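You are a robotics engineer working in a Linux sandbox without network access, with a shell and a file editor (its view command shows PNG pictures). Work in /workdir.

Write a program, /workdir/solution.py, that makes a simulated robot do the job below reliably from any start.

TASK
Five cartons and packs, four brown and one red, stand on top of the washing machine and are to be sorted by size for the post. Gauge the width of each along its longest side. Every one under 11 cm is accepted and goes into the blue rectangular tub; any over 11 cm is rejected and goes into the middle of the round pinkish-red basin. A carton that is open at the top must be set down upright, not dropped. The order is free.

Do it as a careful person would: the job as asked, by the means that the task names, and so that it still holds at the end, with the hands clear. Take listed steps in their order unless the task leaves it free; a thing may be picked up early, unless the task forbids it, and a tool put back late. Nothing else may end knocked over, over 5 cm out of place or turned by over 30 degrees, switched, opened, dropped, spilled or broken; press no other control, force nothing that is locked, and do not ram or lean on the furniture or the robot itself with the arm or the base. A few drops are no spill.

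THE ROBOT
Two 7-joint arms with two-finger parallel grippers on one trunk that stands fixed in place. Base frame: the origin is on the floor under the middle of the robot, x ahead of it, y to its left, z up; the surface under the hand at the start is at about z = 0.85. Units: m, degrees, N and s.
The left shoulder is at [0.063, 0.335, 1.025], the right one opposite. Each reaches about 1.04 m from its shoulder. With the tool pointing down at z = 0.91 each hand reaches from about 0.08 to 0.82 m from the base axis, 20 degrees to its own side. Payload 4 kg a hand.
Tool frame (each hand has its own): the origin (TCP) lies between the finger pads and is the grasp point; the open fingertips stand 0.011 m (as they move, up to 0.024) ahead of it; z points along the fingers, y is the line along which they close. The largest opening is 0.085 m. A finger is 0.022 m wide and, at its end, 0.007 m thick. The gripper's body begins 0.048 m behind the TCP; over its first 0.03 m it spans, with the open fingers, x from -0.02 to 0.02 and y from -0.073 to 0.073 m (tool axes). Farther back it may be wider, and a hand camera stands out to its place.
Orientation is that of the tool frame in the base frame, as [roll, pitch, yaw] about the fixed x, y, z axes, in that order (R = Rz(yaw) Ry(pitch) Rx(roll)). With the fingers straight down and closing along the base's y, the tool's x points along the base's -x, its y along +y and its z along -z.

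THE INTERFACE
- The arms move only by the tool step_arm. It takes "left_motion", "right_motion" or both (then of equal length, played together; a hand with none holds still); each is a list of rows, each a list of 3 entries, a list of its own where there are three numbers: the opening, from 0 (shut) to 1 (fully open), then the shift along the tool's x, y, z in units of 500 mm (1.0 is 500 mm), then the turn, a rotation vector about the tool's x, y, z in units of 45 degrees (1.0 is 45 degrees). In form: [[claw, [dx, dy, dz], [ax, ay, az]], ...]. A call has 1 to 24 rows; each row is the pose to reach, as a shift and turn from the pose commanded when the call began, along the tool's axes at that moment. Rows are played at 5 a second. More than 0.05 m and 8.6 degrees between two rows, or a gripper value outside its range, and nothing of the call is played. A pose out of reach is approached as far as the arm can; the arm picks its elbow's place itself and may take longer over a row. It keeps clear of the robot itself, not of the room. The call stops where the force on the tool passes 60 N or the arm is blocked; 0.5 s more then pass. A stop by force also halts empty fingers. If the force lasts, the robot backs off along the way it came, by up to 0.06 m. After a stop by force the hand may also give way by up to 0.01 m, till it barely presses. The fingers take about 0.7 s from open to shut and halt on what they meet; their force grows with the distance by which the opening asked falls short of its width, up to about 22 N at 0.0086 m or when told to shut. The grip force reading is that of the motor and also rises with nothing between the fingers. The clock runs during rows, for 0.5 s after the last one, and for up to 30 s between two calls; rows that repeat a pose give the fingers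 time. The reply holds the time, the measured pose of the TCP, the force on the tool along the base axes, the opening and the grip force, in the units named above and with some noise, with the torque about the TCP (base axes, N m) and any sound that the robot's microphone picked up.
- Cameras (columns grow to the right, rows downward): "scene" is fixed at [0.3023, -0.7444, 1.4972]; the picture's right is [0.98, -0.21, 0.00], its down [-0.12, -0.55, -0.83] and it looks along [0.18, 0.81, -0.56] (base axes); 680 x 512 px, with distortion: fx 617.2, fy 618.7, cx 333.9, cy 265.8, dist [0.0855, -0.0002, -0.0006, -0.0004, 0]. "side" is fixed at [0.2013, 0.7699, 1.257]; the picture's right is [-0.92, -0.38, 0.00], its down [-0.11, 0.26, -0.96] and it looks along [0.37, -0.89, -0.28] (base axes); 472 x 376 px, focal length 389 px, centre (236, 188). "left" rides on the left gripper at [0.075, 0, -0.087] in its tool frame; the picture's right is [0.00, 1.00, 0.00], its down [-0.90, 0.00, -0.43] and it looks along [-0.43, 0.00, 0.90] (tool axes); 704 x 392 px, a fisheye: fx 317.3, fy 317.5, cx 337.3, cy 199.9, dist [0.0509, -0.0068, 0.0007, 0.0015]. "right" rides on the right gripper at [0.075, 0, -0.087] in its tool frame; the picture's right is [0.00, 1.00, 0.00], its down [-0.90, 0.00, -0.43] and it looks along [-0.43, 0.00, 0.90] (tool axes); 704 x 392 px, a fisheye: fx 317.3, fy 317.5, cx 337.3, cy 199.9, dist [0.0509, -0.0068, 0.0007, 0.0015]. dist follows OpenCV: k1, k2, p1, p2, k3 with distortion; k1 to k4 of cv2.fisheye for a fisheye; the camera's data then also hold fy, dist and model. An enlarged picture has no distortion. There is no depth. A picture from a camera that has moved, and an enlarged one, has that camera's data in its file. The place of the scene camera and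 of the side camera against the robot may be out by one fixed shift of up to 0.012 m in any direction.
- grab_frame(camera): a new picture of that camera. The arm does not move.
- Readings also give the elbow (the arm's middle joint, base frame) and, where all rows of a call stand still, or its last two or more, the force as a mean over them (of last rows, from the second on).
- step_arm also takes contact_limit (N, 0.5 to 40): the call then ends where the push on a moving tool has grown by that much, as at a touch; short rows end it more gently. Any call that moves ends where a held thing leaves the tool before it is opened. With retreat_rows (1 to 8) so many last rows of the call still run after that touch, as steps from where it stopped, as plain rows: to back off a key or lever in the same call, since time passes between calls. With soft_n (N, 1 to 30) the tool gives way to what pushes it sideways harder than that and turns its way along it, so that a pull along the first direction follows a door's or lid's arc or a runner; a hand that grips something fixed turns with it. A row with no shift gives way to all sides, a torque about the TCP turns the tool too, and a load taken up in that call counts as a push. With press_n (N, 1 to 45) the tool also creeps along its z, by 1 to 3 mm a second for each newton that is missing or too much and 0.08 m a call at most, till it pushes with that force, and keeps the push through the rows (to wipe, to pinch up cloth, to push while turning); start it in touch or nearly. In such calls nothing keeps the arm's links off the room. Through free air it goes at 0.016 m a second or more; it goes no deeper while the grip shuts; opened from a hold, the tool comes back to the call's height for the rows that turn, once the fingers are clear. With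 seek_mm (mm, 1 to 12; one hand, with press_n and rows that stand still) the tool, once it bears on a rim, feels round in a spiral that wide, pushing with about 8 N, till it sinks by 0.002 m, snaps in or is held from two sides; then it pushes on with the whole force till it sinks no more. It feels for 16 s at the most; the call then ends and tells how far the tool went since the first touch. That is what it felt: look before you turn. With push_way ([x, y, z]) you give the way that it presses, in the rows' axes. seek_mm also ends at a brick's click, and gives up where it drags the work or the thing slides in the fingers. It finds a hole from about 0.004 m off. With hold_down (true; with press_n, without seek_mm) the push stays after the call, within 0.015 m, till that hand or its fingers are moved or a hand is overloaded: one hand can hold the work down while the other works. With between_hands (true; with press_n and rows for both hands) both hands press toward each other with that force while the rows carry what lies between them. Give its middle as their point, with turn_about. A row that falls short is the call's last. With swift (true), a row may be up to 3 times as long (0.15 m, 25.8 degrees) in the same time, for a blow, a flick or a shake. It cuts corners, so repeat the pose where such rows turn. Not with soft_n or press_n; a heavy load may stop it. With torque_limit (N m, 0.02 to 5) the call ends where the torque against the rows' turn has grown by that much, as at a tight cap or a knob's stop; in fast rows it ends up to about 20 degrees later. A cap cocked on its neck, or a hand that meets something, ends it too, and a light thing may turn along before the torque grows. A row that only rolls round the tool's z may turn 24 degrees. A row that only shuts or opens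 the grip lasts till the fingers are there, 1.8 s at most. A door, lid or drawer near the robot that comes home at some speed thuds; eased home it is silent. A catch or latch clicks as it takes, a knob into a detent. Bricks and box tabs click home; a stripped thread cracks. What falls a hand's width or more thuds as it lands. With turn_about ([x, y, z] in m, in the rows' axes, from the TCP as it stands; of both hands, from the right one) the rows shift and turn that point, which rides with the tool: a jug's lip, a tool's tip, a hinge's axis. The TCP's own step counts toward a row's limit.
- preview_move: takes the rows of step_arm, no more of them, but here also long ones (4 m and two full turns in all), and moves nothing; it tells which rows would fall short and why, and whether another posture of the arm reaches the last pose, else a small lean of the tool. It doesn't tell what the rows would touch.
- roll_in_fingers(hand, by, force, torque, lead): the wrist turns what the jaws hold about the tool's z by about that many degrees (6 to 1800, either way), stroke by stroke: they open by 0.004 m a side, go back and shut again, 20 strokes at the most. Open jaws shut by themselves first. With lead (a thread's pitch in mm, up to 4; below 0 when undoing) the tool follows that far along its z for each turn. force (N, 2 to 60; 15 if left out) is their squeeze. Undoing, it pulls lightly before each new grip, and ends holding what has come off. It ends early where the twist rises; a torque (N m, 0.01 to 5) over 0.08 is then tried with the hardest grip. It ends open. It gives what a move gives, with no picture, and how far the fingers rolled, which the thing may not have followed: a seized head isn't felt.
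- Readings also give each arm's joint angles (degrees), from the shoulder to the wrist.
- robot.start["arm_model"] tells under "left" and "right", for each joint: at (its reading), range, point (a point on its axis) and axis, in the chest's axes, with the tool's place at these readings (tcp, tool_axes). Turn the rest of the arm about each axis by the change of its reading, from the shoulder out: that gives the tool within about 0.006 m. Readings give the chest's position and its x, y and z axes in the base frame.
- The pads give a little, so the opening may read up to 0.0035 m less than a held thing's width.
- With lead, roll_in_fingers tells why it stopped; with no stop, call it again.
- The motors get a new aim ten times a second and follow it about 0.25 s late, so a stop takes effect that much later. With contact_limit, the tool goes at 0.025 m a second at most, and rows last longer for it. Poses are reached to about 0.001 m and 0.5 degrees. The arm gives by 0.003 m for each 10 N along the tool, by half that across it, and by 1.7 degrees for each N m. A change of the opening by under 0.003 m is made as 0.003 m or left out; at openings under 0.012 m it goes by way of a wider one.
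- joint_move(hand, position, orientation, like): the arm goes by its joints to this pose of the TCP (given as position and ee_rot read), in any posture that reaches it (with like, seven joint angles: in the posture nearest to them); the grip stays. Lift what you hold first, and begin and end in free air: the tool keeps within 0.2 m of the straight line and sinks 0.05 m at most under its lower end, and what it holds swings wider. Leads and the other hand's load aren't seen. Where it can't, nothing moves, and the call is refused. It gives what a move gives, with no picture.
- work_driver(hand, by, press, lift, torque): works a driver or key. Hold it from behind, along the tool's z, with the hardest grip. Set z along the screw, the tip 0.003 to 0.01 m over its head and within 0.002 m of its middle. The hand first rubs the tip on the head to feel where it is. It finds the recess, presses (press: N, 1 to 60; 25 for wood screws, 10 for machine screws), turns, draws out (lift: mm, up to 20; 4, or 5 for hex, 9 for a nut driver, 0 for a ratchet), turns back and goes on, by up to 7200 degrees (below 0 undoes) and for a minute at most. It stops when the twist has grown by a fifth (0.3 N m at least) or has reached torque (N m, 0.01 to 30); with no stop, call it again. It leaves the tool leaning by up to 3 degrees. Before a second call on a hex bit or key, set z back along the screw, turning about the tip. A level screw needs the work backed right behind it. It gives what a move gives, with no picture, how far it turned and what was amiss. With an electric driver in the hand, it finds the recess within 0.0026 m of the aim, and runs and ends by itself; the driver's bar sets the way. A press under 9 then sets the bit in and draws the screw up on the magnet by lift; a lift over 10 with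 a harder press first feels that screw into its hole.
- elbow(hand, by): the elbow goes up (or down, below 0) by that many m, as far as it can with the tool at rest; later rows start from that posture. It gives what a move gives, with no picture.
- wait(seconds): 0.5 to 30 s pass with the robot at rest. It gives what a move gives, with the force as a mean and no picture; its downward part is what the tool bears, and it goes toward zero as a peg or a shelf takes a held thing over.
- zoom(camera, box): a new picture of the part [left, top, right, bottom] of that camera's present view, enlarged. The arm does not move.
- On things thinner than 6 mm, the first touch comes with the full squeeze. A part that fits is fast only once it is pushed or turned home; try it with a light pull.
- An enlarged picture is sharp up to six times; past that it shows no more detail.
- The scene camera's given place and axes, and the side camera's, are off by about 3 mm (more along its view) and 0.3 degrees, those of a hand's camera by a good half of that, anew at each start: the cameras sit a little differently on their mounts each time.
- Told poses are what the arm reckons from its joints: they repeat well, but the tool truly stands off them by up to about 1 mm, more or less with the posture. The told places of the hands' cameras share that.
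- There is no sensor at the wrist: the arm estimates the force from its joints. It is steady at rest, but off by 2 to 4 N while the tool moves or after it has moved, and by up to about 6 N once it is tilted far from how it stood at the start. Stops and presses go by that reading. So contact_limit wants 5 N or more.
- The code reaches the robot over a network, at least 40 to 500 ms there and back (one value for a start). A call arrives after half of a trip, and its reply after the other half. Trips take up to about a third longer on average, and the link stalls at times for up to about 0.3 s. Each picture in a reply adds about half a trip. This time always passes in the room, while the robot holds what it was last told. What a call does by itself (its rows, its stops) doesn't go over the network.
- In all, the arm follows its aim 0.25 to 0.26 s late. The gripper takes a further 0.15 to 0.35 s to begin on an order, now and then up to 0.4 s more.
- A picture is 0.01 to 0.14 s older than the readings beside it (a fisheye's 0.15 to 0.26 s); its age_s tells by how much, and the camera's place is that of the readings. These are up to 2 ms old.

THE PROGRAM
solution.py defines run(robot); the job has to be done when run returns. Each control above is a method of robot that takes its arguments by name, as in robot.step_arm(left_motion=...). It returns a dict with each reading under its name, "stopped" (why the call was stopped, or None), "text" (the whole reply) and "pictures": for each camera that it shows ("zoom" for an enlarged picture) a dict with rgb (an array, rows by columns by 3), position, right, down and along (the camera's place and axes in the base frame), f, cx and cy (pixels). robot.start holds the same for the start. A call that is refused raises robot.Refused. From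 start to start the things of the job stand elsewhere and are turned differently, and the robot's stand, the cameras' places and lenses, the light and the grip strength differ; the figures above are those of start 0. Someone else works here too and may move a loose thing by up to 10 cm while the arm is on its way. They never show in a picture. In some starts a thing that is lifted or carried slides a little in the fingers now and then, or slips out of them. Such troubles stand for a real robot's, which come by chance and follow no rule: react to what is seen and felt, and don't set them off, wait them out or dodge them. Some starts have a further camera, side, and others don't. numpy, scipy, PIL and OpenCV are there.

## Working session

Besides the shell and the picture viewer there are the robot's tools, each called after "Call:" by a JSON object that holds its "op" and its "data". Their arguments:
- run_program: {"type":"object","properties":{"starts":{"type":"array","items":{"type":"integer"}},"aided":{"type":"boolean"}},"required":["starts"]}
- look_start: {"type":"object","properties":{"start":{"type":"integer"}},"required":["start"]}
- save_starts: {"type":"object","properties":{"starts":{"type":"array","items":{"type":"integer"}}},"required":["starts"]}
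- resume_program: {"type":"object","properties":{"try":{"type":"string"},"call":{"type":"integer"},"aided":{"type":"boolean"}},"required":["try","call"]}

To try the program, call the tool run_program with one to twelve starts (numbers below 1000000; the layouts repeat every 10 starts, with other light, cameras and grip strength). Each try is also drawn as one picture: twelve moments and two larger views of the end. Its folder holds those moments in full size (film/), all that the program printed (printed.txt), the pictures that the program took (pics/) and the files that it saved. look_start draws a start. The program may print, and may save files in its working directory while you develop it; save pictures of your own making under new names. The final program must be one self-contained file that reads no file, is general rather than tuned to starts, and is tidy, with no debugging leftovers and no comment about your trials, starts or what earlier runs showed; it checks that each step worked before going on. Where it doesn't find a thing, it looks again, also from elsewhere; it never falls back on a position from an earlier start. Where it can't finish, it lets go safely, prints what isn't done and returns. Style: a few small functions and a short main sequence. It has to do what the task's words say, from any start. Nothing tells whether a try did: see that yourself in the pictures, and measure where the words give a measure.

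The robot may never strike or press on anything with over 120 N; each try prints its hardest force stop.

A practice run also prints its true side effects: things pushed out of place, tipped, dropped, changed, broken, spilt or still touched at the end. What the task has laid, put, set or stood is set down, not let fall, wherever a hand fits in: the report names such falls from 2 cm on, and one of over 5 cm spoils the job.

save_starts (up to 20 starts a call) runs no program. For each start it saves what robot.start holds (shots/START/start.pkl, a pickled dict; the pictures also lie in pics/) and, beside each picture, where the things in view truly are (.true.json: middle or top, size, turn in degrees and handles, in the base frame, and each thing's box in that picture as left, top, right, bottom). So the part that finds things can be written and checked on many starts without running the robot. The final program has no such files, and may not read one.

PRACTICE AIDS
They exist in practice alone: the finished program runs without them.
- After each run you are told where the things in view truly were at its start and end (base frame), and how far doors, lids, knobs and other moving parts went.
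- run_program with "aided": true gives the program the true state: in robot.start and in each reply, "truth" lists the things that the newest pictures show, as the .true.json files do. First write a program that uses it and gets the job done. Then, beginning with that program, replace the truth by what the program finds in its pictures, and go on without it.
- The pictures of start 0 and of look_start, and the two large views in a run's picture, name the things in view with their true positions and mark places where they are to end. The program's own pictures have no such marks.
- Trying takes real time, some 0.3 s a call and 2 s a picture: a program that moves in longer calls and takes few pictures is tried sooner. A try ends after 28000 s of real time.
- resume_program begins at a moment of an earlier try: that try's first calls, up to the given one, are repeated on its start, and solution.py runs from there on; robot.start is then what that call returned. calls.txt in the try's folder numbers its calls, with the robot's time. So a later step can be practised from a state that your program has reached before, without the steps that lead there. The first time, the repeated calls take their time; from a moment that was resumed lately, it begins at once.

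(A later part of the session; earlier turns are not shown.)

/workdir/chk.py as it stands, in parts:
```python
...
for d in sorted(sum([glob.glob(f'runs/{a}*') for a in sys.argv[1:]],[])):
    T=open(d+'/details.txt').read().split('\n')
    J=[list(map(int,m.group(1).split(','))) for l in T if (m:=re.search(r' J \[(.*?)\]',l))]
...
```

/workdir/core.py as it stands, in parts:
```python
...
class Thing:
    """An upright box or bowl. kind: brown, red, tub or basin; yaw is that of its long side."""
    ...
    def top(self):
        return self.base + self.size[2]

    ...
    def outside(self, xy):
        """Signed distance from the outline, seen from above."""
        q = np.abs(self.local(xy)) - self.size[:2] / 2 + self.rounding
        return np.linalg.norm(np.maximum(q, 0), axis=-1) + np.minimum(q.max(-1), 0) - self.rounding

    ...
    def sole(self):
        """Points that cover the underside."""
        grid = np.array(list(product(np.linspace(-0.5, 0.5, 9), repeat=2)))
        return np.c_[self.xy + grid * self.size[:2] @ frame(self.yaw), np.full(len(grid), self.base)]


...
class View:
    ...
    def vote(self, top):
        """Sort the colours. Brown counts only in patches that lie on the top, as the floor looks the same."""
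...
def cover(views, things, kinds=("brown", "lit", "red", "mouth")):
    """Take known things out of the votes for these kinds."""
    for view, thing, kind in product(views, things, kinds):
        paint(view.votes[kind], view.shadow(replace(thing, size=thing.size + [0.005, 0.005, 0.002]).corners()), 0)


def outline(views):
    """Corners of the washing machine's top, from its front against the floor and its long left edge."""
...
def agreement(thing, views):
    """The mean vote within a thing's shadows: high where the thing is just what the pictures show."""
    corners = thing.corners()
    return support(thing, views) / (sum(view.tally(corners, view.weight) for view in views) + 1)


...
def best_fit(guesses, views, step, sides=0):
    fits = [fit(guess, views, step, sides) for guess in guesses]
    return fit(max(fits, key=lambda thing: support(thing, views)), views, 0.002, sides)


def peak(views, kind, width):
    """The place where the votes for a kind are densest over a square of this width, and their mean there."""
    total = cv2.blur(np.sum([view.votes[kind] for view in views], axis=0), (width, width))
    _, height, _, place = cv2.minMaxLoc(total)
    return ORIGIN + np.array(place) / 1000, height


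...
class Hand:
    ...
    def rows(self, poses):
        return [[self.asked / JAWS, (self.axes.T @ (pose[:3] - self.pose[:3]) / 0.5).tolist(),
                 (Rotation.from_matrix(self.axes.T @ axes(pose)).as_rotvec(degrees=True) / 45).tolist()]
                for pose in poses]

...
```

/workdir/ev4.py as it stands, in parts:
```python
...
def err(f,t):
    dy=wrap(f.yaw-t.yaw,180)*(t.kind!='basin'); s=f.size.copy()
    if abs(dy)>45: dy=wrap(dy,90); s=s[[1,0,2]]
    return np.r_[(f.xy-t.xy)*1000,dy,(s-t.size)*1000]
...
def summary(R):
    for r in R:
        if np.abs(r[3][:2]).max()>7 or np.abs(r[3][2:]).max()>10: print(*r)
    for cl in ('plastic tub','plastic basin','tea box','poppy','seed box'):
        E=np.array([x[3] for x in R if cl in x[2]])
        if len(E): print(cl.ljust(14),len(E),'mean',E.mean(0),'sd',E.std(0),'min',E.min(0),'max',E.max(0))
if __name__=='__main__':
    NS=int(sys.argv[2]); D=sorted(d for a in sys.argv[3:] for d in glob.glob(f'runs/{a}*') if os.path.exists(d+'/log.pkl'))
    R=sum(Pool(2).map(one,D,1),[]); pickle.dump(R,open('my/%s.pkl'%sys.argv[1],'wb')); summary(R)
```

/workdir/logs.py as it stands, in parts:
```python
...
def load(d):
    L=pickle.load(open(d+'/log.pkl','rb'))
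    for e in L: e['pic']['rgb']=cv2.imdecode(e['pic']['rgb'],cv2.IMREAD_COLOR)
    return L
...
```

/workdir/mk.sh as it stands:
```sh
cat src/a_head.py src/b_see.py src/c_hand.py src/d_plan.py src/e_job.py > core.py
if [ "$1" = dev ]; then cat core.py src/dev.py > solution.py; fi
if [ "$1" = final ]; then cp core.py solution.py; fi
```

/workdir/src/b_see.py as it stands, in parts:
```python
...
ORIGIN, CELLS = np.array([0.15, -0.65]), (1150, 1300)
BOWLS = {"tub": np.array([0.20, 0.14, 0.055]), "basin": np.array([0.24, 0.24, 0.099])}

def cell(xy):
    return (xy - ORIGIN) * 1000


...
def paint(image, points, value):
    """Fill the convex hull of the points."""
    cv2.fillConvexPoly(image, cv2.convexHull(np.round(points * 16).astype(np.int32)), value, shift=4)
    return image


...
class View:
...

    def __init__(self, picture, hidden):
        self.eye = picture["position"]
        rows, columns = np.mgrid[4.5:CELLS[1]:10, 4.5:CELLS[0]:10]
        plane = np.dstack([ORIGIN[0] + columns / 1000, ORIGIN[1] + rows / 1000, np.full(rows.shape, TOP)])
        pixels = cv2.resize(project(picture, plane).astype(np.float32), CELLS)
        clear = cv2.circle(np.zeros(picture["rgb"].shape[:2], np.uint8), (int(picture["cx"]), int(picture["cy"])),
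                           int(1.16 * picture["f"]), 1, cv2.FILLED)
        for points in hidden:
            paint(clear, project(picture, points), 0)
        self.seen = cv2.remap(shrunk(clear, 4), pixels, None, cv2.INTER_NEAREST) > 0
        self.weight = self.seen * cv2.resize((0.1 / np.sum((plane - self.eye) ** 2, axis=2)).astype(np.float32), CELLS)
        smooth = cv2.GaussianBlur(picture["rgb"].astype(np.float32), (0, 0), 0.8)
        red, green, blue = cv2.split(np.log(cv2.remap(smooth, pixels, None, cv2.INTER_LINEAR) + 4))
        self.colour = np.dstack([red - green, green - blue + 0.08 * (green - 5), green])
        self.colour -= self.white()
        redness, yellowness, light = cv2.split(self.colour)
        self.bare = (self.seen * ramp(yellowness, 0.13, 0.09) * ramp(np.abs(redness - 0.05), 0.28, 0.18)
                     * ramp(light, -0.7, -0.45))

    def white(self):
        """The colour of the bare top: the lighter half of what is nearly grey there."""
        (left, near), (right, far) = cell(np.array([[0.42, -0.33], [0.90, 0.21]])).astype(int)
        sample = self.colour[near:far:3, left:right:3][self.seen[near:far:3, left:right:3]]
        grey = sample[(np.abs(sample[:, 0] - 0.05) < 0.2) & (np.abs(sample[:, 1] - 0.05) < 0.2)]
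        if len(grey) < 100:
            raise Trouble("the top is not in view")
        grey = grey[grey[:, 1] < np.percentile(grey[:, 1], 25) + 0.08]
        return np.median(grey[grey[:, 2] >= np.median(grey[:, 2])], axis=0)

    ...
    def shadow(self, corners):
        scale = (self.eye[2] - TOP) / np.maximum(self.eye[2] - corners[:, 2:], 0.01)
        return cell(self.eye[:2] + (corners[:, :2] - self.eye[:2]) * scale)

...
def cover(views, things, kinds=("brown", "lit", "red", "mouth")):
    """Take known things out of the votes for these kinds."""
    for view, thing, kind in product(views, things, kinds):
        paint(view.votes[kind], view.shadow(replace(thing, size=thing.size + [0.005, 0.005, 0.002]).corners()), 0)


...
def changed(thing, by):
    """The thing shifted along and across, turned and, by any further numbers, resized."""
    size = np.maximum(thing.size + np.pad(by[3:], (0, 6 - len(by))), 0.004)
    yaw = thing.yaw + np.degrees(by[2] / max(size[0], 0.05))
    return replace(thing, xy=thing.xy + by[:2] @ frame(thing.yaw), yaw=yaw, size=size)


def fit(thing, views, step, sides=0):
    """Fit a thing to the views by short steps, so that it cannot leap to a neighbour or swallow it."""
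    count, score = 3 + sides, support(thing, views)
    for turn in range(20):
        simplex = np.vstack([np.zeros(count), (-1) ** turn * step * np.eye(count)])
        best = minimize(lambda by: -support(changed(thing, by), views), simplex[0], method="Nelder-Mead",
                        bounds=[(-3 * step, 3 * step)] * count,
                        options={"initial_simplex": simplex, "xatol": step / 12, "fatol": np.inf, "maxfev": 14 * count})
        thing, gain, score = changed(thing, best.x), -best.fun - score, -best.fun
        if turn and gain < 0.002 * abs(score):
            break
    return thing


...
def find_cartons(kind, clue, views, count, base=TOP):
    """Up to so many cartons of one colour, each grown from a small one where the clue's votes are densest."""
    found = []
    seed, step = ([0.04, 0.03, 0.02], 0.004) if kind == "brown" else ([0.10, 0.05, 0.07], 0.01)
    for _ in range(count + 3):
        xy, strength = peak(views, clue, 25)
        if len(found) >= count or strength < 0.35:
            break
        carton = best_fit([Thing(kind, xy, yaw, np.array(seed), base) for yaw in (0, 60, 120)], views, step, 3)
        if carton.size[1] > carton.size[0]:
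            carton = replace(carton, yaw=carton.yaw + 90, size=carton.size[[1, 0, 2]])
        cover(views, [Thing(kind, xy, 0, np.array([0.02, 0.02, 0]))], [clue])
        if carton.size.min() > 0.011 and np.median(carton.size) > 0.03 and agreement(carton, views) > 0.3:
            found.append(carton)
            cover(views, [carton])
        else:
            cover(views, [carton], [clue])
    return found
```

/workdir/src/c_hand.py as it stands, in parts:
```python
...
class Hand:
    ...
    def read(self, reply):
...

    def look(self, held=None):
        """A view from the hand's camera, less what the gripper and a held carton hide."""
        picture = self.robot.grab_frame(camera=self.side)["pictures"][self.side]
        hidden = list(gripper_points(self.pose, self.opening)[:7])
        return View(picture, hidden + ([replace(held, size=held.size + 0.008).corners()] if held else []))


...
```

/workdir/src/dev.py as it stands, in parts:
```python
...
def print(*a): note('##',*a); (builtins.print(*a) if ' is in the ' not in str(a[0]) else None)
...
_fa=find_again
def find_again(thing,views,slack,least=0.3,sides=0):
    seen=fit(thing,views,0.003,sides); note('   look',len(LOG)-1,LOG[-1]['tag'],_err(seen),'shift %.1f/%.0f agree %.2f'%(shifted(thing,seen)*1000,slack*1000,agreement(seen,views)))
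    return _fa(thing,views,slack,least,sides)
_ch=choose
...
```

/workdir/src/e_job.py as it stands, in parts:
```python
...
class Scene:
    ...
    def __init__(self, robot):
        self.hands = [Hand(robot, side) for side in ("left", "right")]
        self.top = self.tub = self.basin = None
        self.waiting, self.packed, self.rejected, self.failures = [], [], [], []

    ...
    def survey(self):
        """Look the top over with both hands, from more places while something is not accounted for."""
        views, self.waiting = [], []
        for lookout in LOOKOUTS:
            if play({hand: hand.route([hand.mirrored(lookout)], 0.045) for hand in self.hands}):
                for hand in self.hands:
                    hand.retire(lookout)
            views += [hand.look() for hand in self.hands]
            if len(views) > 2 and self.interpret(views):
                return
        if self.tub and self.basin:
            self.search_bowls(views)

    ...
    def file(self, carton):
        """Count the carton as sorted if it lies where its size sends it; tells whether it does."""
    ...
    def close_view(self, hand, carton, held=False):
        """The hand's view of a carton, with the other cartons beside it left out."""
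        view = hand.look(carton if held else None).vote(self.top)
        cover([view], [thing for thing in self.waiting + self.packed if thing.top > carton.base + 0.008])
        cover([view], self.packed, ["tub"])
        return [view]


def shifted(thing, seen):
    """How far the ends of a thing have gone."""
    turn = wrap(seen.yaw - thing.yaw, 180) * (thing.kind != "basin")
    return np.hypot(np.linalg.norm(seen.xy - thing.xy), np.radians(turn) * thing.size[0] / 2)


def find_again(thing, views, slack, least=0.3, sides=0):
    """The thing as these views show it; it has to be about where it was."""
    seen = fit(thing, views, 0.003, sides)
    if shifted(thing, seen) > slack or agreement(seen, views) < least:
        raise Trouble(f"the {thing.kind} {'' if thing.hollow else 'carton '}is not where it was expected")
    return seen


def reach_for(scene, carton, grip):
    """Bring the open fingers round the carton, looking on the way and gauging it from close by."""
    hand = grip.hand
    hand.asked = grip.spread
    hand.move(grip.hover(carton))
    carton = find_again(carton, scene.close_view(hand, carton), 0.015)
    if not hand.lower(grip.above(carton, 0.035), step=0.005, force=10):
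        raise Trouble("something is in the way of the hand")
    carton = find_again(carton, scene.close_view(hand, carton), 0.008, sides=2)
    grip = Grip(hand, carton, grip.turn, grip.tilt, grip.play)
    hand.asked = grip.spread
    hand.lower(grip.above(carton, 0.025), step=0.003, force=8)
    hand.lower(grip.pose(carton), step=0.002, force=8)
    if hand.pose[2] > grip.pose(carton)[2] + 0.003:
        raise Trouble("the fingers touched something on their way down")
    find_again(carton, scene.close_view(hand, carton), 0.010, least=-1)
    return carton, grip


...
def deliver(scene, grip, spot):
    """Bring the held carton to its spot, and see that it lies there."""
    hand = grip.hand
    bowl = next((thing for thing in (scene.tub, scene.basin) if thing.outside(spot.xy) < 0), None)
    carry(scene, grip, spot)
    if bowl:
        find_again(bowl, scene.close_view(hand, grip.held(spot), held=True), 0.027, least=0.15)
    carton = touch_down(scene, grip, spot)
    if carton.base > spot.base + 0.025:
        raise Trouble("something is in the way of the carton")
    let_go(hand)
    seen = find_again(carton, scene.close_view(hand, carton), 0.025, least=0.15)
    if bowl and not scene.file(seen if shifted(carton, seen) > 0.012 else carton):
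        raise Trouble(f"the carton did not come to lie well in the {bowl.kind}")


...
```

```bash
cd /workdir && python - <<'E'
import re
def sub(path,a,b):
    s=open(path).read(); assert s.count(a)==1,(path,a,s.count(a)); open(path,'w').write(s.replace(a,b))
sub('src/b_see.py','''    def __init__(self, picture, hidden):''','''    def __init__(self, picture, hidden, top=None):''')
sub('src/b_see.py','''self.colour -= self.white()''','''self.colour -= self.white(MIDDLE if top is None else top)''')
sub('src/b_see.py','''    def white(self):''','''    def white(self, top):''')
sub('src/b_see.py','''cell(np.array([[0.42, -0.33], [0.90, 0.21]])).astype(int)''','''cell(top[[0, -1]]).astype(int)''')
sub('src/b_see.py','''BOWLS = {''','''MIDDLE = np.array([[0.42, -0.33], [0.90, 0.21]])    # corners of what lies ahead of the robot, taken for the top at first
BOWLS = {''')
sub('src/b_see.py','''    """Take known things out of the votes for these kinds."""
    for view, thing, kind in product(views, things, kinds):
        paint(view.votes[kind], view.shadow(replace(thing, size=thing.size + [0.005, 0.005, 0.002]).corners()), 0)
''','''    """Take known things out of the votes for these kinds; red walls still bound a brown carton before them."""
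    for view, thing, kind in product(views, things, kinds):
        corners = replace(thing, size=thing.size + [0.005, 0.005, 0.002]).corners()
        paint(view.votes[kind], view.shadow(corners[-4:] if (thing.kind, kind) == ("red", "brown") else corners), 0)
''')
sub('src/c_hand.py','''    def look(self, held=None):''','''    def look(self, top, held=None):''')
sub('src/c_hand.py','''if held else []))''','''if held else []), top)''')
sub('src/e_job.py','''hand.look() for''','''hand.look(self.top) for''')
sub('src/e_job.py','''hand.look(carton if held else None)''','''hand.look(self.top, carton if held else None)''')
E
sh mk.sh; time python ev4.py new 2 00 01
```

```text
MISSED runs/008_start23 0 carrot seed box
MISSED runs/016_start40 0 bean seed box
MISSED runs/016_start40 9 bean seed box
MISSED runs/016_start40 9 carrot seed box
004_start0 12 carrot seed box [  0.1  -0.4  -0.1  -5.3 -10.3   3. ]
007_start0 0 poppy seed parcel [  1.5  -2.7   0.7 -10.5  -5.4   3. ]
008_start23 0 poppy seed parcel [ -3.9  30.3  10.9  64.4   0.4 -13. ]
008_start30 0 plastic basin [ 8.6  0.3 -0.   0.   0.   0. ]
008_start30 9 plastic basin [ 8.   0.8 -0.   0.   0.   0. ]
012_start39 8 tea box [ -3.2   1.9  -0.1 -10.2  -1.7   2.4]
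016_start40 0 poppy seed parcel [ -1.8  -0.2   1.7  -2.1  -2.5 -10.6]
016_start45 9 plastic basin [ 7.  -2.8  0.   0.   0.   0. ]
plastic tub    76 mean [ 0.3 -1.6 -0.1  0.   0.   0. ] sd [1.4 1.3 0.7 0.  0.  0. ] min [-2.8 -4.  -2.4  0.   0.   0. ] max [4.2 1.4 1.5 0.  0.  0. ]
plastic basin  76 mean [ 1.5 -0.   0.   0.   0.   0. ] sd [2.9 2.6 0.  0.  0.  0. ] min [-4.4 -6.1 -0.   0.   0.   0. ] max [ 8.6  6.5 -0.   0.   0.   0. ]
tea box        74 mean [-0.8 -0.7 -0.1 -6.1 -2.2  4.4] sd [1.8 2.8 0.5 1.8 1.5 1.6] min [ -3.7  -5.3  -1.2 -10.2  -6.2   0.3] max [ 3.5  4.8  1.2 -1.3  1.6  8.3]
poppy          52 mean [-0.6 -0.6  0.  -3.7 -4.  -2.4] sd [1.4 4.6 1.8 9.8 1.6 3.1] min [ -3.9  -4.2  -2.3 -10.5  -8.1 -13. ] max [ 2.3 30.3 10.9 64.4  0.4  3. ]
seed box       224 mean [-0.3 -0.8 -0.1 -1.6 -2.  -1.8] sd [1.6 1.9 0.6 2.3 2.1 3.2] min [ -4.   -5.4  -1.9  -8.3 -10.3  -9. ] max [4.9 3.9 1.4 5.9 4.2 5.9]
real	1m58.144s
user	3m49.047s
sys	0m2.601s
```

```bash
cd /workdir && cat > v10.py <<'E'
from ev4 import *
L=pickle.load(open('runs/%s/log.pkl'%sys.argv[1],'rb')); kind=sys.argv[2]; I=list(map(int,sys.argv[3:]))
top=outline([view(e) for e in L[:4]]); V=[view(L[i],top).vote(top) for i in I]; rows=[]
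for i,v in zip(I,V):
    w=v.votes[kind]/np.maximum(v.weight,1e-3)
    im=(np.dstack([np.clip(-w,0,1),np.clip(w,0,1),~v.seen*0.4+np.clip(-w-1.2,0,1)])*255).astype(np.uint8)
    (a,b),(c,d)=cell(top[[0,-1]]).astype(int)
    crop=cv2.resize(np.ascontiguousarray(im[b-40:d+40,a-40:c+40].transpose(1,0,2)[::-1,::-1]),(424,392),interpolation=cv2.INTER_AREA)
    rows.append(np.hstack([cv2.imdecode(L[i]['pic']['rgb'],1),crop]))
for k,t in L[I[-1]]['truth'].items():
    t=thing(t); print(k,t.xy,'agree %.2f'%agreement(t,V),[round(agreement(t,[v]),2) for v in V])
cv2.imwrite('my/a.png',np.vstack(rows)[...,::-1])
E
python v10.py 016_start40 brown 9 10 11 12
```

```text
tea box [ 0.5 -0.1] agree 0.55 [0.59, 0.51, 0.63, 0.52]
plastic basin [0.8 0. ] agree 0.91 [0.94, 0.96, 0.92, 0.85]
bean seed box [0.5 0.1] agree 0.45 [0.56, 0.35, 0.55, 0.28]
plastic tub [ 0.5 -0.2] agree 0.80 [0.77, 0.88, 0.51, 0.82]
pea seed box [0.6 0.2] agree 0.51 [0.59, 0.42, 0.54, 0.37]
carrot seed box [0.6 0.1] agree 0.42 [0.54, 0.36, 0.46, 0.28]
poppy seed parcel [0.4 0.1] agree 0.67 [0.69, 0.6, 0.74, 0.0]
```

View /workdir/my/a.png

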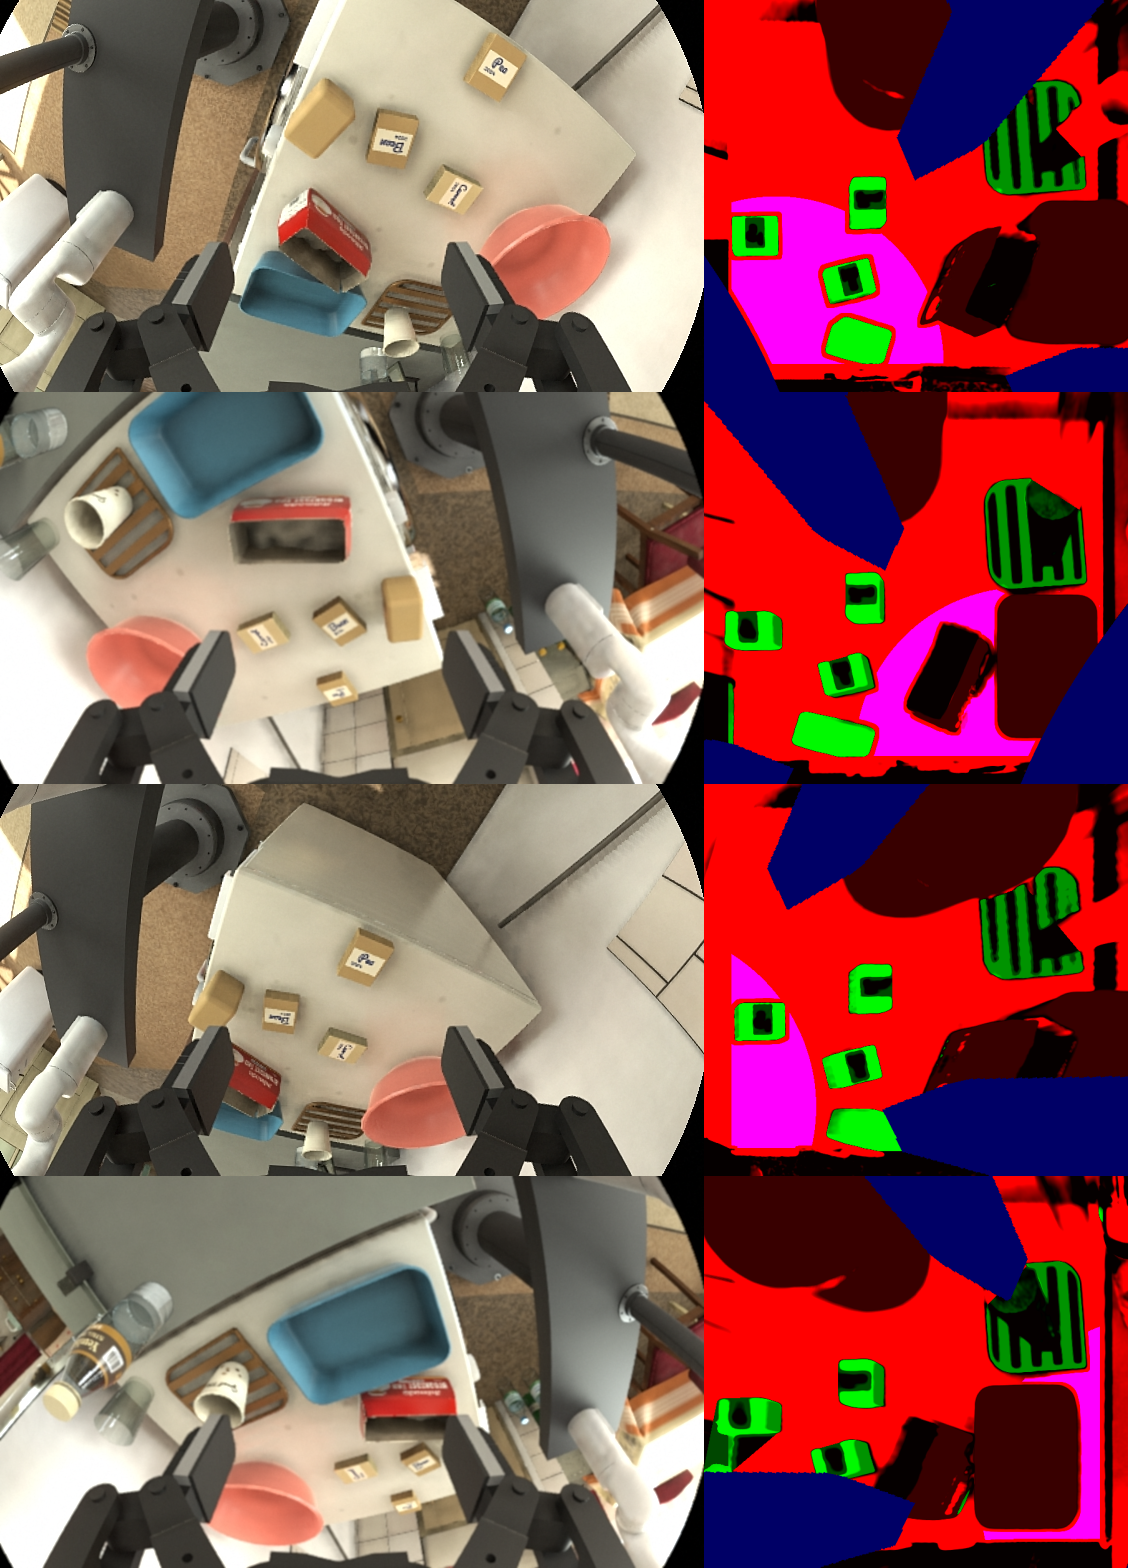

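```bash
cd /workdir && cat > ev5.py <<'E'
from ev4 import *
def one(d):
    L=pickle.load(open(d+'/log.pkl','rb'))
    if len(L)<4: return
    V=[view(e) for e in L[:4]]; top=outline(V); [v.vote(top) for v in V]
    T={k:thing(t) for k,t in L[3]['truth'].items()}
    cover(V,[T['tea box']]); cover(V,[T['plastic tub']],['lit']); res=[]
    for w in (25,40):
        total=cv2.blur(np.sum([v.votes['lit'] for v in V],0),(w,w)); s=[]
        for k,t in T.items():
            if t.kind=='brown':
                m=paint(np.zeros_like(total),cell(t.corners()[:4,:2]),1); s.append((total*m).max())
        res.append(np.round(s,2).tolist())
    cover(V,[t for t in T.values() if t.kind=='brown'])
    xy,h=peak(V,'lit',25); xy2,h2=peak(V,'lit',40)
    c=best_fit([Thing('brown',xy,yaw,np.array([.04,.03,.02])) for yaw in(0,60,120)],V,.004,3)
    print(d[5:],[round(min(r),2) for r in res],'false %.2f %.2f'%(h,h2),np.round(xy*100),np.round(c.size*1000),'agree %.2f'%agreement(c,V),'lit %.2f'%agreement(replace(c,kind='brown'),V),flush=True)
if __name__=='__main__':
    Pool(2).map(one,sorted(d for a in sys.argv[1:] for d in glob.glob(f'runs/{a}*') if os.path.exists(d+'/log.pkl')),1)
E
python ev5.py 00 01
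```

```text
005_start1 [1.02, 0.78] false 0.10 0.06 [51. 39.] [75. 18.  4.] agree 0.12 lit 0.12
004_start0 [1.02, 0.82] false 0.06 0.04 [ 80. -19.] [167. 117.   4.] agree 0.18 lit 0.18
005_start2 [0.88, 0.72] false 0.07 0.03 [ 78. -21.] [171. 121.   4.] agree 0.21 lit 0.21
005_start5 [1.13, 0.77] false 0.08 0.04 [ 35. -38.] [48. 24. 21.] agree 0.21 lit 0.21
005_start3 [0.98, 0.81] false 0.02 0.00 [ 65. -23.] [157. 152.   4.] agree 0.21 lit 0.21
005_start9 [1.01, 0.77] false 0.00 0.00 [49. 25.] [38. 33. 21.] agree 0.01 lit 0.01
005_start7 [0.79, 0.53] false 0.01 0.00 [ 82. -15.] [ 66. 145.   6.] agree 0.22 lit 0.22
006_start4 [1.03, 0.72] false 0.09 0.05 [51. 40.] [ 4. 55. 11.] agree 0.20 lit 0.20
006_start6 [1.27, 0.88] false 0.00 0.00 [ 15. -65.] [40. 30. 20.] agree 0.00 lit 0.00
007_start0 [0.99, 0.83] false 0.07 0.04 [ 75. -26.] [118. 166.   4.] agree 0.19 lit 0.19
007_start8 [0.79, 0.68] false 0.03 0.00 [ 70. -18.] [129. 157.   9.] agree 0.22 lit 0.22
008_start21 [1.04, 0.78] false 0.10 0.10 [49. 39.] [76. 15. 12.] agree 0.18 lit 0.18
007_start9 [0.97, 0.75] false 0.01 0.00 [ 85. -22.] [166. 135.   4.] agree 0.22 lit 0.22
008_start22 [0.87, 0.75] false 0.06 0.03 [ 79. -20.] [168. 118.   4.] agree 0.22 lit 0.22
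008_start23 [1.07, 0.83] false 0.06 0.01 [ 65. -22.] [139. 168.   5.] agree 0.21 lit 0.21
008_start24 [1.15, 0.79] false 0.10 0.10 [48. 39.] [19. 57. 11.] agree 0.15 lit 0.15
008_start25 [1.11, 0.81] false 0.06 0.02 [ 35. -38.] [40. 27. 17.] agree 0.21 lit 0.21
008_start27 [0.7, 0.47] false 0.10 0.05 [ 83. -21.] [120.  80.   4.] agree 0.19 lit 0.19
008_start30 [1.0, 0.83] false 0.03 0.01 [ 78. -25.] [152. 139.   8.] agree 0.22 lit 0.22
008_start38 [0.92, 0.8] false 0.01 0.00 [ 84. -22.] [163. 133.   4.] agree 0.20 lit 0.20
008_start39 [1.04, 0.77] false 0.02 0.01 [66. 25.] [36. 45.  7.] agree 0.02 lit 0.02
012_start22 [0.89, 0.76] false 0.06 0.03 [ 79. -20.] [117. 168.   4.] agree 0.22 lit 0.22
012_start25 [1.09, 0.79] false 0.06 0.02 [ 65. -24.] [166. 132.   8.] agree 0.19 lit 0.19
012_start26 [1.21, 0.77] false 0.01 0.00 [ 83. -19.] [153. 133.   4.] agree 0.20 lit 0.20
012_start27 [0.71, 0.47] false 0.07 0.02 [ 84. -20.] [82. 92. 12.] agree 0.20 lit 0.20
012_start39 [1.03, 0.76] false 0.02 0.01 [66. 25.] [36. 31. 18.] agree 0.01 lit 0.01
012_start38 [0.91, 0.79] false 0.01 0.00 [ 84. -22.] [154. 151.   4.] agree 0.19 lit 0.19
016_start39 [1.04, 0.77] false 0.02 0.01 [67. 24.] [30. 43.  4.] agree 0.03 lit 0.03
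016_start40 [1.09, 0.87] false 0.00 0.00 [57. 20.] [35. 28. 18.] agree 0.00 lit 0.00
016_start41 [0.95, 0.73] false 0.00 0.00 [ 15. -65.] [40. 30. 20.] agree 0.00 lit 0.00
016_start42 [0.86, 0.74] false 0.02 0.00 [ 76. -20.] [167. 133.   4.] agree 0.20 lit 0.20
016_start43 [1.04, 0.8] false 0.08 0.04 [ 76. -31.] [170. 134.   4.] agree 0.22 lit 0.22
016_start45 [1.15, 0.84] false 0.14 0.05 [ 35. -38.] [33. 26. 30.] agree 0.56 lit 0.56
016_start44 [1.1, 0.71] false 0.18 0.13 [ 78. -26.] [139. 166.   5.] agree 0.24 lit 0.24
016_start47 [0.7, 0.47] false 0.02 0.01 [39. 32.] [41.  9.  4.] agree 0.08 lit 0.08
016_start46 [1.23, 0.82] false 0.03 0.00 [ 70. -28.] [153. 151.   4.] agree 0.20 lit 0.20
016_start48 [0.91, 0.8] false 0.02 0.00 [ 85. -23.] [141. 165.   4.] agree 0.19 lit 0.19
016_start49 [1.02, 0.76] false 0.04 0.03 [ 85. -23.] [166. 135.   4.] agree 0.22 lit 0.22
```

```bash
cd /workdir && cat > ed.py <<'E'
def sub(path,a,b):
    path='src/'+path; s=open(path).read(); assert s.count(a)==1,(path,a,s.count(a)); open(path,'w').write(s.replace(a,b))
E
python - <<'E'
from ed import sub
sub('b_see.py','''(0, 6 - len(by))), 0.004)''','''(0, 6 - len(by))), 0.013)''')
sub('b_see.py','''if carton.size.min() > 0.011 and np.median''','''if np.median''')
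sub('b_see.py','''def fit(thing, views, step, sides=0):''','''def fit(thing, views, step, sides=0, turns=20):''')
sub('b_see.py','''for turn in range(20):''','''for turn in range(turns):''')
sub('e_job.py','''def find_again(thing, views, slack, least=0.3, sides=0):''','''def find_again(thing, views, slack, least=0.3):''')
sub('e_job.py','''seen = fit(thing, views, 0.003, sides)''','''seen = fit(thing, views, 0.003)''')
sub('e_job.py','''    carton = find_again(carton, scene.close_view(hand, carton), 0.008, sides=2)
''','''    views = scene.close_view(hand, carton)
    carton = fit(find_again(carton, views, 0.01), views, 0.001, sides=2, turns=2)
''')
sub('e_job.py','''    seen = find_again(carton, scene.close_view(hand, carton), 0.025, least=0.15)
    if bowl and not scene.file(seen if shifted(carton, seen) > 0.012 else carton):
''','''    views = scene.close_view(hand, carton)
    if agreement(carton, views) < 0.3:
        carton = find_again(carton, views, 0.025, least=0.15)
    if bowl and not scene.file(carton):
''')
sub('dev.py','''def find_again(thing,views,slack,least=0.3,sides=0):
    seen=fit(thing,views,0.003,sides);''','''def find_again(thing,views,slack,least=0.3):
    seen=fit(thing,views,0.003);''')
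sub('dev.py','''_fa(thing,views,slack,least,sides)''','''_fa(thing,views,slack,least)''')
E
sh mk.sh
cat > ev6.py <<'E'
"""offline: the close views of reach_for and the view after letting go, from the logged survey estimates"""
from ev4 import *
import re,core_old
def one(d):
    L=pickle.load(open(d+'/log.pkl','rb')); out=[]
    if len(L)<4: return out
    top=outline([view(e) for e in L[:4]]); txt=open(d+'/details.txt').read().split('\n'); plan=None
    def cv(i,name,c):
        v=view(L[i],top).vote(top); T={k:thing(t) for k,t in L[i]['truth'].items()}
        cover([v],[replace(t,size=t.size-.002) for k,t in T.items() if k!=name and not t.hollow and t.top>c.base+.008 and T['plastic basin'].outside(t.xy)>0]); return [v],T[name]
    for n,l in enumerate(txt):
        m=re.match(r'PLAN (\w+) xy \[(.*?)\] yaw (\S+) size \[(.*?)\] base \S+ \| (.*?) err',l)
        if m:
            c=Thing(m[1],np.array(m[2].split(),float),float(m[3]),np.array(m[4].split(),float)/1000); name=m[5]; k=0; t0=None
        m=re.match(r'   look (\d+) (\w+) (\w+)',l)
        if m and m[2]=='reach_for':
            i=int(m[1]); V,t=cv(i,name,c); s=fit(c,V,.003); moved=np.linalg.norm(t.xy-c.xy)>.02
            tag=('hover','near','grasp')[k]+'*'*int(moved); sh=shifted(c,s)*1000; ag=agreement(s,V)
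            if k==1: s=fit(s,V,.001,2,2)
            out.append((tag,d[5:],i,name,err(s,t),sh,ag)); k+=1
            if k<3: c=s
        elif m and m[2]=='deliver' and m[3] in('red','brown'):
            i=int(m[1]); t=thing(L[i]['truth'][name]); V,t=cv(i,name,t); s=replace(t,size=c.size,xy=t.xy+[.002,-.002]); out.append(('after',d[5:],i,name,err(s,t),0,agreement(s,V)))
    return out
if __name__=='__main__':
    R=sum(Pool(2).map(one,sorted(d for a in sys.argv[1:] for d in glob.glob(f'runs/{a}*') if os.path.exists(d+'/log.pkl')),1),[]); pickle.dump(R,open('my/R6.pkl','wb'))
    for tag in sorted({r[0] for r in R}):
        r=[x for x in R if x[0]==tag]; print('==',tag,len(r),'shift',np.sort([x[5] for x in r])[[0,-3,-2,-1] if len(r)>2 else [0,-1]],'agree',np.sort([x[6] for x in r])[:5]*100)
        if tag=='near': summary([x[1:5] for x in r])
        for x in r:
            if '*' not in tag and (x[5]>{'hover':11,'near':7,'grasp':7,'after':9}[tag] or (x[6]<.35 and tag!='grasp')): print('   ',*x[1:5],'%.1f %.2f'%x[5:])
E
time python ev6.py 007 008 01; python ev4.py new 2 016 008_start23
```

```text
== after 159 shift [0 0 0 0] agree [23.3 24.4 26.7 27.1 27.5]
    007_start0 26 bean seed box [ 2.  -2.   0.  -4.8 -5.2  4. ] 0.0 0.30
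    007_start8 26 bean seed box [ 2.  -2.   0.   0.7  0.4 -3. ] 0.0 0.28
    007_start9 51 pea seed box [ 2.  -2.   0.  -0.2 -0.8 -1. ] 0.0 0.23
    008_start23 34 carrot seed box [ 2.  -2.   0.   1.   1.2 -2. ] 0.0 0.33
    008_start24 34 pea seed box [ 2.  -2.   0.  -0.  -0.2 -2. ] 0.0 0.28
    008_start25 31 bean seed box [ 2.  -2.   0.  -3.  -3.7  1. ] 0.0 0.34
    008_start38 42 carrot seed box [ 2.  -2.   0.  -1.8 -1.2 -3. ] 0.0 0.35
    008_start39 34 pea seed box [ 2.  -2.   0.   1.9  4.8 -6. ] 0.0 0.35
    012_start25 32 bean seed box [ 2.  -2.   0.  -0.8 -0.7 -3. ] 0.0 0.34
    012_start26 34 pea seed box [ 2.  -2.   0.  -3.9 -4.4  1. ] 0.0 0.24
    012_start27 34 bean seed box [ 2.  -2.   0.  -2.2 -1.5 -3. ] 0.0 0.32
    012_start38 26 bean seed box [ 2.  -2.   0.   0.2  1.7 -6. ] 0.0 0.30
    016_start40 62 bean seed box [ 2.  -2.   0.   0.5  1.7 -6. ] 0.0 0.34
    016_start45 26 bean seed box [ 2.  -2.   0.  -0.9 -1.9  0. ] 0.0 0.32
    016_start46 50 carrot seed box [ 2.  -2.   0.  -2.1 -2.1 -2. ] 0.0 0.27
    016_start47 21 poppy seed parcel [ 2.  -2.   0.  -8.6 -9.  20. ] 0.0 0.33
    016_start48 26 bean seed box [ 2.  -2.   0.   1.8  2.7 -7. ] 0.0 0.27
    016_start49 34 carrot seed box [ 2.  -2.   0.   1.9  1.7 -5. ] 0.0 0.30
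    016_start49 43 pea seed box [ 2.  -2.   0.   3.8  3.2 -5. ] 0.0 0.27
== grasp 169 shift [ 0.   7.9 10.  14.7] agree [ 1.1 10.7 22.5 23.3 24.1]
    007_start0 6 poppy seed parcel [ 5.6 -2.1  9.1 -6.5 -8.1  3. ] 7.9 0.11
    016_start40 8 poppy seed parcel [  2.4 -11.7  -3.   -0.9   3.9  -9. ] 14.7 0.23
    016_start47 6 poppy seed parcel [  4.1   4.   -1.6  -7.8 -11.   18. ] 10.0 0.63
== hover 180 shift [ 0.2  7.7  9.3 15.5] agree [46.2 47.3 55.1 57.4 58. ]
    016_start47 4 poppy seed parcel [10.8  5.5  4.5 -2.  -5.  18. ] 15.5 0.55
== hover* 2 shift [ 24.4 130.1] agree [-5.9 87.1]
== near 172 shift [0.  3.2 3.2 3.7] agree [-21.1  29.6  39.   47.2  54.5]
008_start22 55 carrot seed box [-7.1  3.   3.3 -5.5 -4.8 -6. ]
016_start40 48 poppy seed parcel [  0.9  -0.4  -1.4  -4.   -2.1 -10. ]
016_start47 5 poppy seed parcel [ 12.    5.1   9.1  -7.8 -11.   18. ]
016_start47 12 poppy seed parcel [  7.    3.    2.2  -9.1 -10.3  20. ]
016_start47 19 poppy seed parcel [-1.8  2.4 -1.2 -8.6 -9.  20. ]
tea box        29 mean [ 0.   0.7 -0.1 -4.2 -0.9  4.1] sd [1.9 2.9 0.4 2.2 1.2 1.6] min [-4.8 -4.6 -0.9 -8.  -3.9  1. ] max [ 3.9  5.3  0.7 -0.9  1.5  8. ]
poppy          42 mean [ 0.2  0.3 -0.1 -4.1 -4.5 -1.5] sd [2.7 1.8 1.7 2.1 3.5 6.5] min [ -4.9  -3.3  -4.1  -9.1 -11.  -10. ] max [12.   5.1  9.1 -0.1  3.9 20. ]
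seed box       101 mean [-0.1 -0.2 -0.1 -0.1 -0.1 -2.5] sd [1.4 1.6 0.5 2.4 2.5 3.1] min [-7.1 -5.1 -1.2 -5.9 -7.8 -7. ] max [3.2 4.1 3.3 5.2 6.2 5. ]
    008_start22 55 carrot seed box [-7.1  3.   3.3 -5.5 -4.8 -6. ] 3.2 -0.21
    016_start40 48 poppy seed parcel [  0.9  -0.4  -1.4  -4.   -2.1 -10. ] 0.1 0.30
== near* 8 shift [ 50.   75.6  96.6 210.1] agree [ 0.  56.6 57.4 64.5 65.7]
MISSED runs/008_start23 0 carrot seed box
008_start23 0 poppy seed parcel [ -3.9  30.3  10.9  64.4   0.4 -13. ]
016_start40 0 poppy seed parcel [ -1.8  -0.2   1.7  -2.1  -2.5 -10.6]
016_start45 9 plastic basin [ 7.  -2.8  0.   0.   0.   0. ]
plastic tub    24 mean [ 0.2 -2.  -0.2  0.   0.   0. ] sd [1.6 1.  0.7 0.  0.  0. ] min [-2.8 -3.3 -2.4  0.   0.   0. ] max [ 4.2 -0.4  0.8  0.   0.   0. ]
plastic basin  24 mean [ 1.3 -0.4  0.   0.   0.   0. ] sd [3.  1.7 0.  0.  0.  0. ] min [-4.3 -3.5 -0.   0.   0.   0. ] max [ 7.  3. -0.  0.  0.  0.]
tea box        24 mean [-0.3 -0.6 -0.1 -5.7 -2.   3.9] sd [2.  2.6 0.5 1.9 1.6 1.4] min [-3.2 -4.  -1.2 -9.4 -6.2  0.3] max [ 3.2  2.9  0.9 -1.3  1.6  5.5]
poppy          16 mean [-1.1  0.8  0.8 -0.3 -3.6 -3.4] sd [ 1.6  7.7  2.8 16.8  1.9  4.3] min [ -3.9  -3.6  -1.8  -8.1  -6.8 -13. ] max [ 2.1 30.3 10.9 64.4  0.4  2.6]
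seed box       71 mean [-0.3 -0.7 -0.2 -0.9 -1.1 -2.8] sd [1.7 1.5 0.5 2.1 1.6 2.7] min [-3.9 -5.3 -1.4 -5.  -3.7 -7. ] max [5.2 2.8 1.2 6.  4.4 3. ]
real	0m47.495s
user	1m28.554s
sys	0m2.292s
```

```bash
cd /workdir && python v10.py 008_start22 brown 54 55 >/dev/null; cp my/a.png my/b.png; python v10.py 016_start40 brown 48 8 > /dev/null; python -c "
import cv2,numpy as np
cv2.imwrite('my/a.png',np.vstack([cv2.imread('my/b.png'),cv2.imread('my/a.png')]))"; grep -B3 -A3 "look 55" runs/008_start22/details.txt | cut -c1-200
```

```text
      311.3 reach_for/transfer l 21 [0.6418, 0.1397, 0.9909] ask 0.0850 open 0.0835 sq 0.1 F [-1.2, 0.6, -0.6] 
   look 54 reach_for brown xy [0.638 0.138] yaw 77 size [70. 53. 14.] base 0.850 | carrot seed box err [-1. -1.] 0.4 shift 3.8/15 agree 0.48
      316.4 reach_for/transfer l 21 [0.6372, 0.1386, 0.8983] ask 0.0850 open 0.0835 sq 0.1 F [-0.1, 1.7, 1.2] 
   look 55 reach_for brown xy [0.617 0.183] yaw 125 size [ 4.  4. 14.] base 0.850 | carrot seed box err [-22.  44.] -41.9 shift 57.2/8 agree -0.22
## the brown carton is not where it was expected
      318.0 jaws/withdraw l 4 [0.6371, 0.1387, 0.8984] ask 0.0850 open 0.0835 sq 0.0 F [-0.1, 1.8, 1.1] 
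      320.0 withdraw/run l 7 [0.6369, 0.1383, 0.9908] ask 0.0850 open 0.0835 sq 0.2 F [-1.3, 0.2, 0.0] 
```

View /workdir/my/a.png

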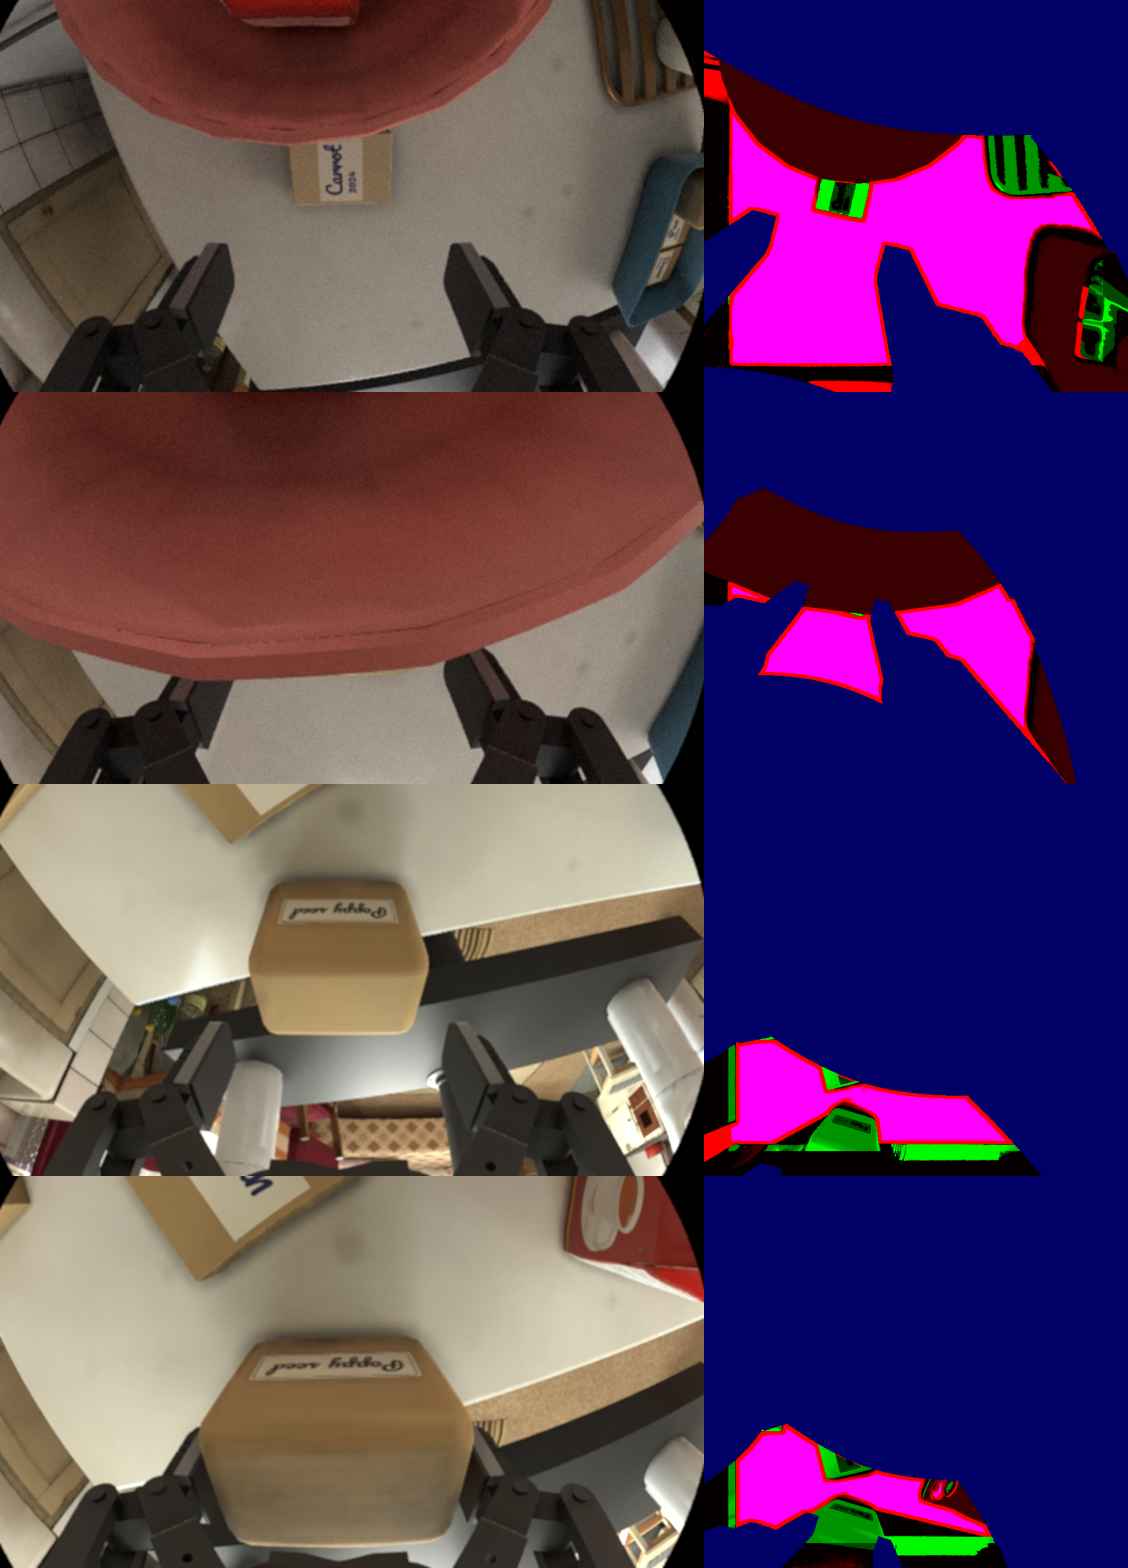

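```bash
cd /workdir && python - <<'E'
from ed import sub
sub('e_job.py','slack, least=0.3):','slack, least=0.15):')
sub('e_job.py','0.010, least=-1)','0.016, least=-1)')
sub('e_job.py','0.027, least=0.15)','0.027)')
sub('e_job.py','''< 0.3:
        carton = find_again(carton, views, 0.025, least=0.15)''','''< 0.2:
        carton = find_again(carton, views, 0.025)''')
sub('dev.py','least=0.3','least=0.15')
E
sh mk.sh; cat > gaps.py <<'E'
from ev4 import *
def gap(a,b): return min(b.outside(a.sole()[:,:2]).min(),a.outside(b.sole()[:,:2]).min() if not b.hollow else 1)
for d in sorted(glob.glob('runs/*/log.pkl')):
    L=pickle.load(open(d,'rb'))
    if len(L)<4: continue
    T={k:thing(t) for k,t in L[3]['truth'].items()}
    s=d[5:-8]+' start mingap %.0f'%(1000*min(gap(a,b) for a in T.values() for b in T.values() if a is not b and not a.hollow))
    for p,e in zip(L[3:],L[4:]):
        for k,t in e['truth'].items():
            m=np.linalg.norm(np.subtract(t['centre'],p['truth'][k]['centre']))
            if m>.015 and e['tag'] in('reach_for','hover','near','survey'):
                T={n:thing(x) for n,x in e['truth'].items()}; g=min((gap(T[k],b),n) for n,b in T.items() if n!=k)
                s+=' | %s %s moved %.0f gap %.0f to %s'%(e['tag'],k,m*1000,g[0]*1000,g[1])
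    print(s)
E
python gaps.py
```

```text
004_start0 start mingap 12
005_start1 start mingap 53 | near pea seed box moved 64 gap 32 to bean seed box
005_start2 start mingap 20
005_start3 start mingap 16
005_start5 start mingap 44 | near carrot seed box moved 77 gap 97 to plastic basin
005_start7 start mingap 21
005_start9 start mingap 21 | near carrot seed box moved 63 gap 58 to tea box
006_start4 start mingap 32
006_start6 start mingap 26
007_start0 start mingap 12
007_start8 start mingap 19
007_start9 start mingap 21
008_start21 start mingap 53
008_start22 start mingap 20 | reach_for tea box moved 85 gap 41 to poppy seed parcel
008_start23 start mingap 16 | reach_for tea box moved 96 gap 92 to plastic tub
008_start24 start mingap 32
008_start25 start mingap 44 | reach_for poppy seed parcel moved 57 gap 19 to carrot seed box
008_start27 start mingap 21 | survey pea seed box moved 440 gap 34 to bean seed box | reach_for bean seed box moved 52 gap 125 to plastic basin
008_start30 start mingap 12
008_start38 start mingap 19 | survey bean seed box moved 398 gap 29 to pea seed box
008_start39 start mingap 21
012_start22 start mingap 20
012_start25 start mingap 44 | reach_for bean seed box moved 63 gap 47 to carrot seed box | survey pea seed box moved 515 gap 190 to plastic basin
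012_start26 start mingap 26 | survey carrot seed box moved 340 gap 59 to plastic basin
012_start27 start mingap 21 | survey carrot seed box moved 270 gap 61 to plastic tub
012_start38 start mingap 19
012_start39 start mingap 21 | survey plastic tub moved 422 gap -70 to pea seed box | survey pea seed box moved 426 gap -70 to plastic tub | survey poppy seed parcel moved 518 gap -62 to plastic tub | survey plastic tub moved 231 gap -70 to pea seed box | survey pea seed box moved 230 gap -70 to plastic tub | survey poppy seed parcel moved 229 gap -65 to plastic tub | survey plastic tub moved 120 gap -70 to bean seed box | survey pea seed box moved 118 gap -70 to plastic tub | survey poppy seed parcel moved 182 gap -59 to plastic tub | survey plastic tub moved 95 gap -70 to pea seed box | survey pea seed box moved 96 gap -70 to plastic tub | survey poppy seed parcel moved 77 gap -66 to plastic tub
016_start39 start mingap 21 | reach_for poppy seed parcel moved 75 gap 41 to carrot seed box
016_start40 start mingap 12 | reach_for tea box moved 52 gap 39 to plastic tub
016_start41 start mingap 53 | reach_for carrot seed box moved 52 gap 27 to pea seed box
016_start42 start mingap 20
016_start43 start mingap 16 | reach_for pea seed box moved 66 gap 199 to plastic basin
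016_start44 start mingap 32
016_start45 start mingap 44
016_start46 start mingap 26 | reach_for bean seed box moved 76 gap 44 to carrot seed box
016_start47 start mingap 21
016_start48 start mingap 19
016_start49 start mingap 21
```

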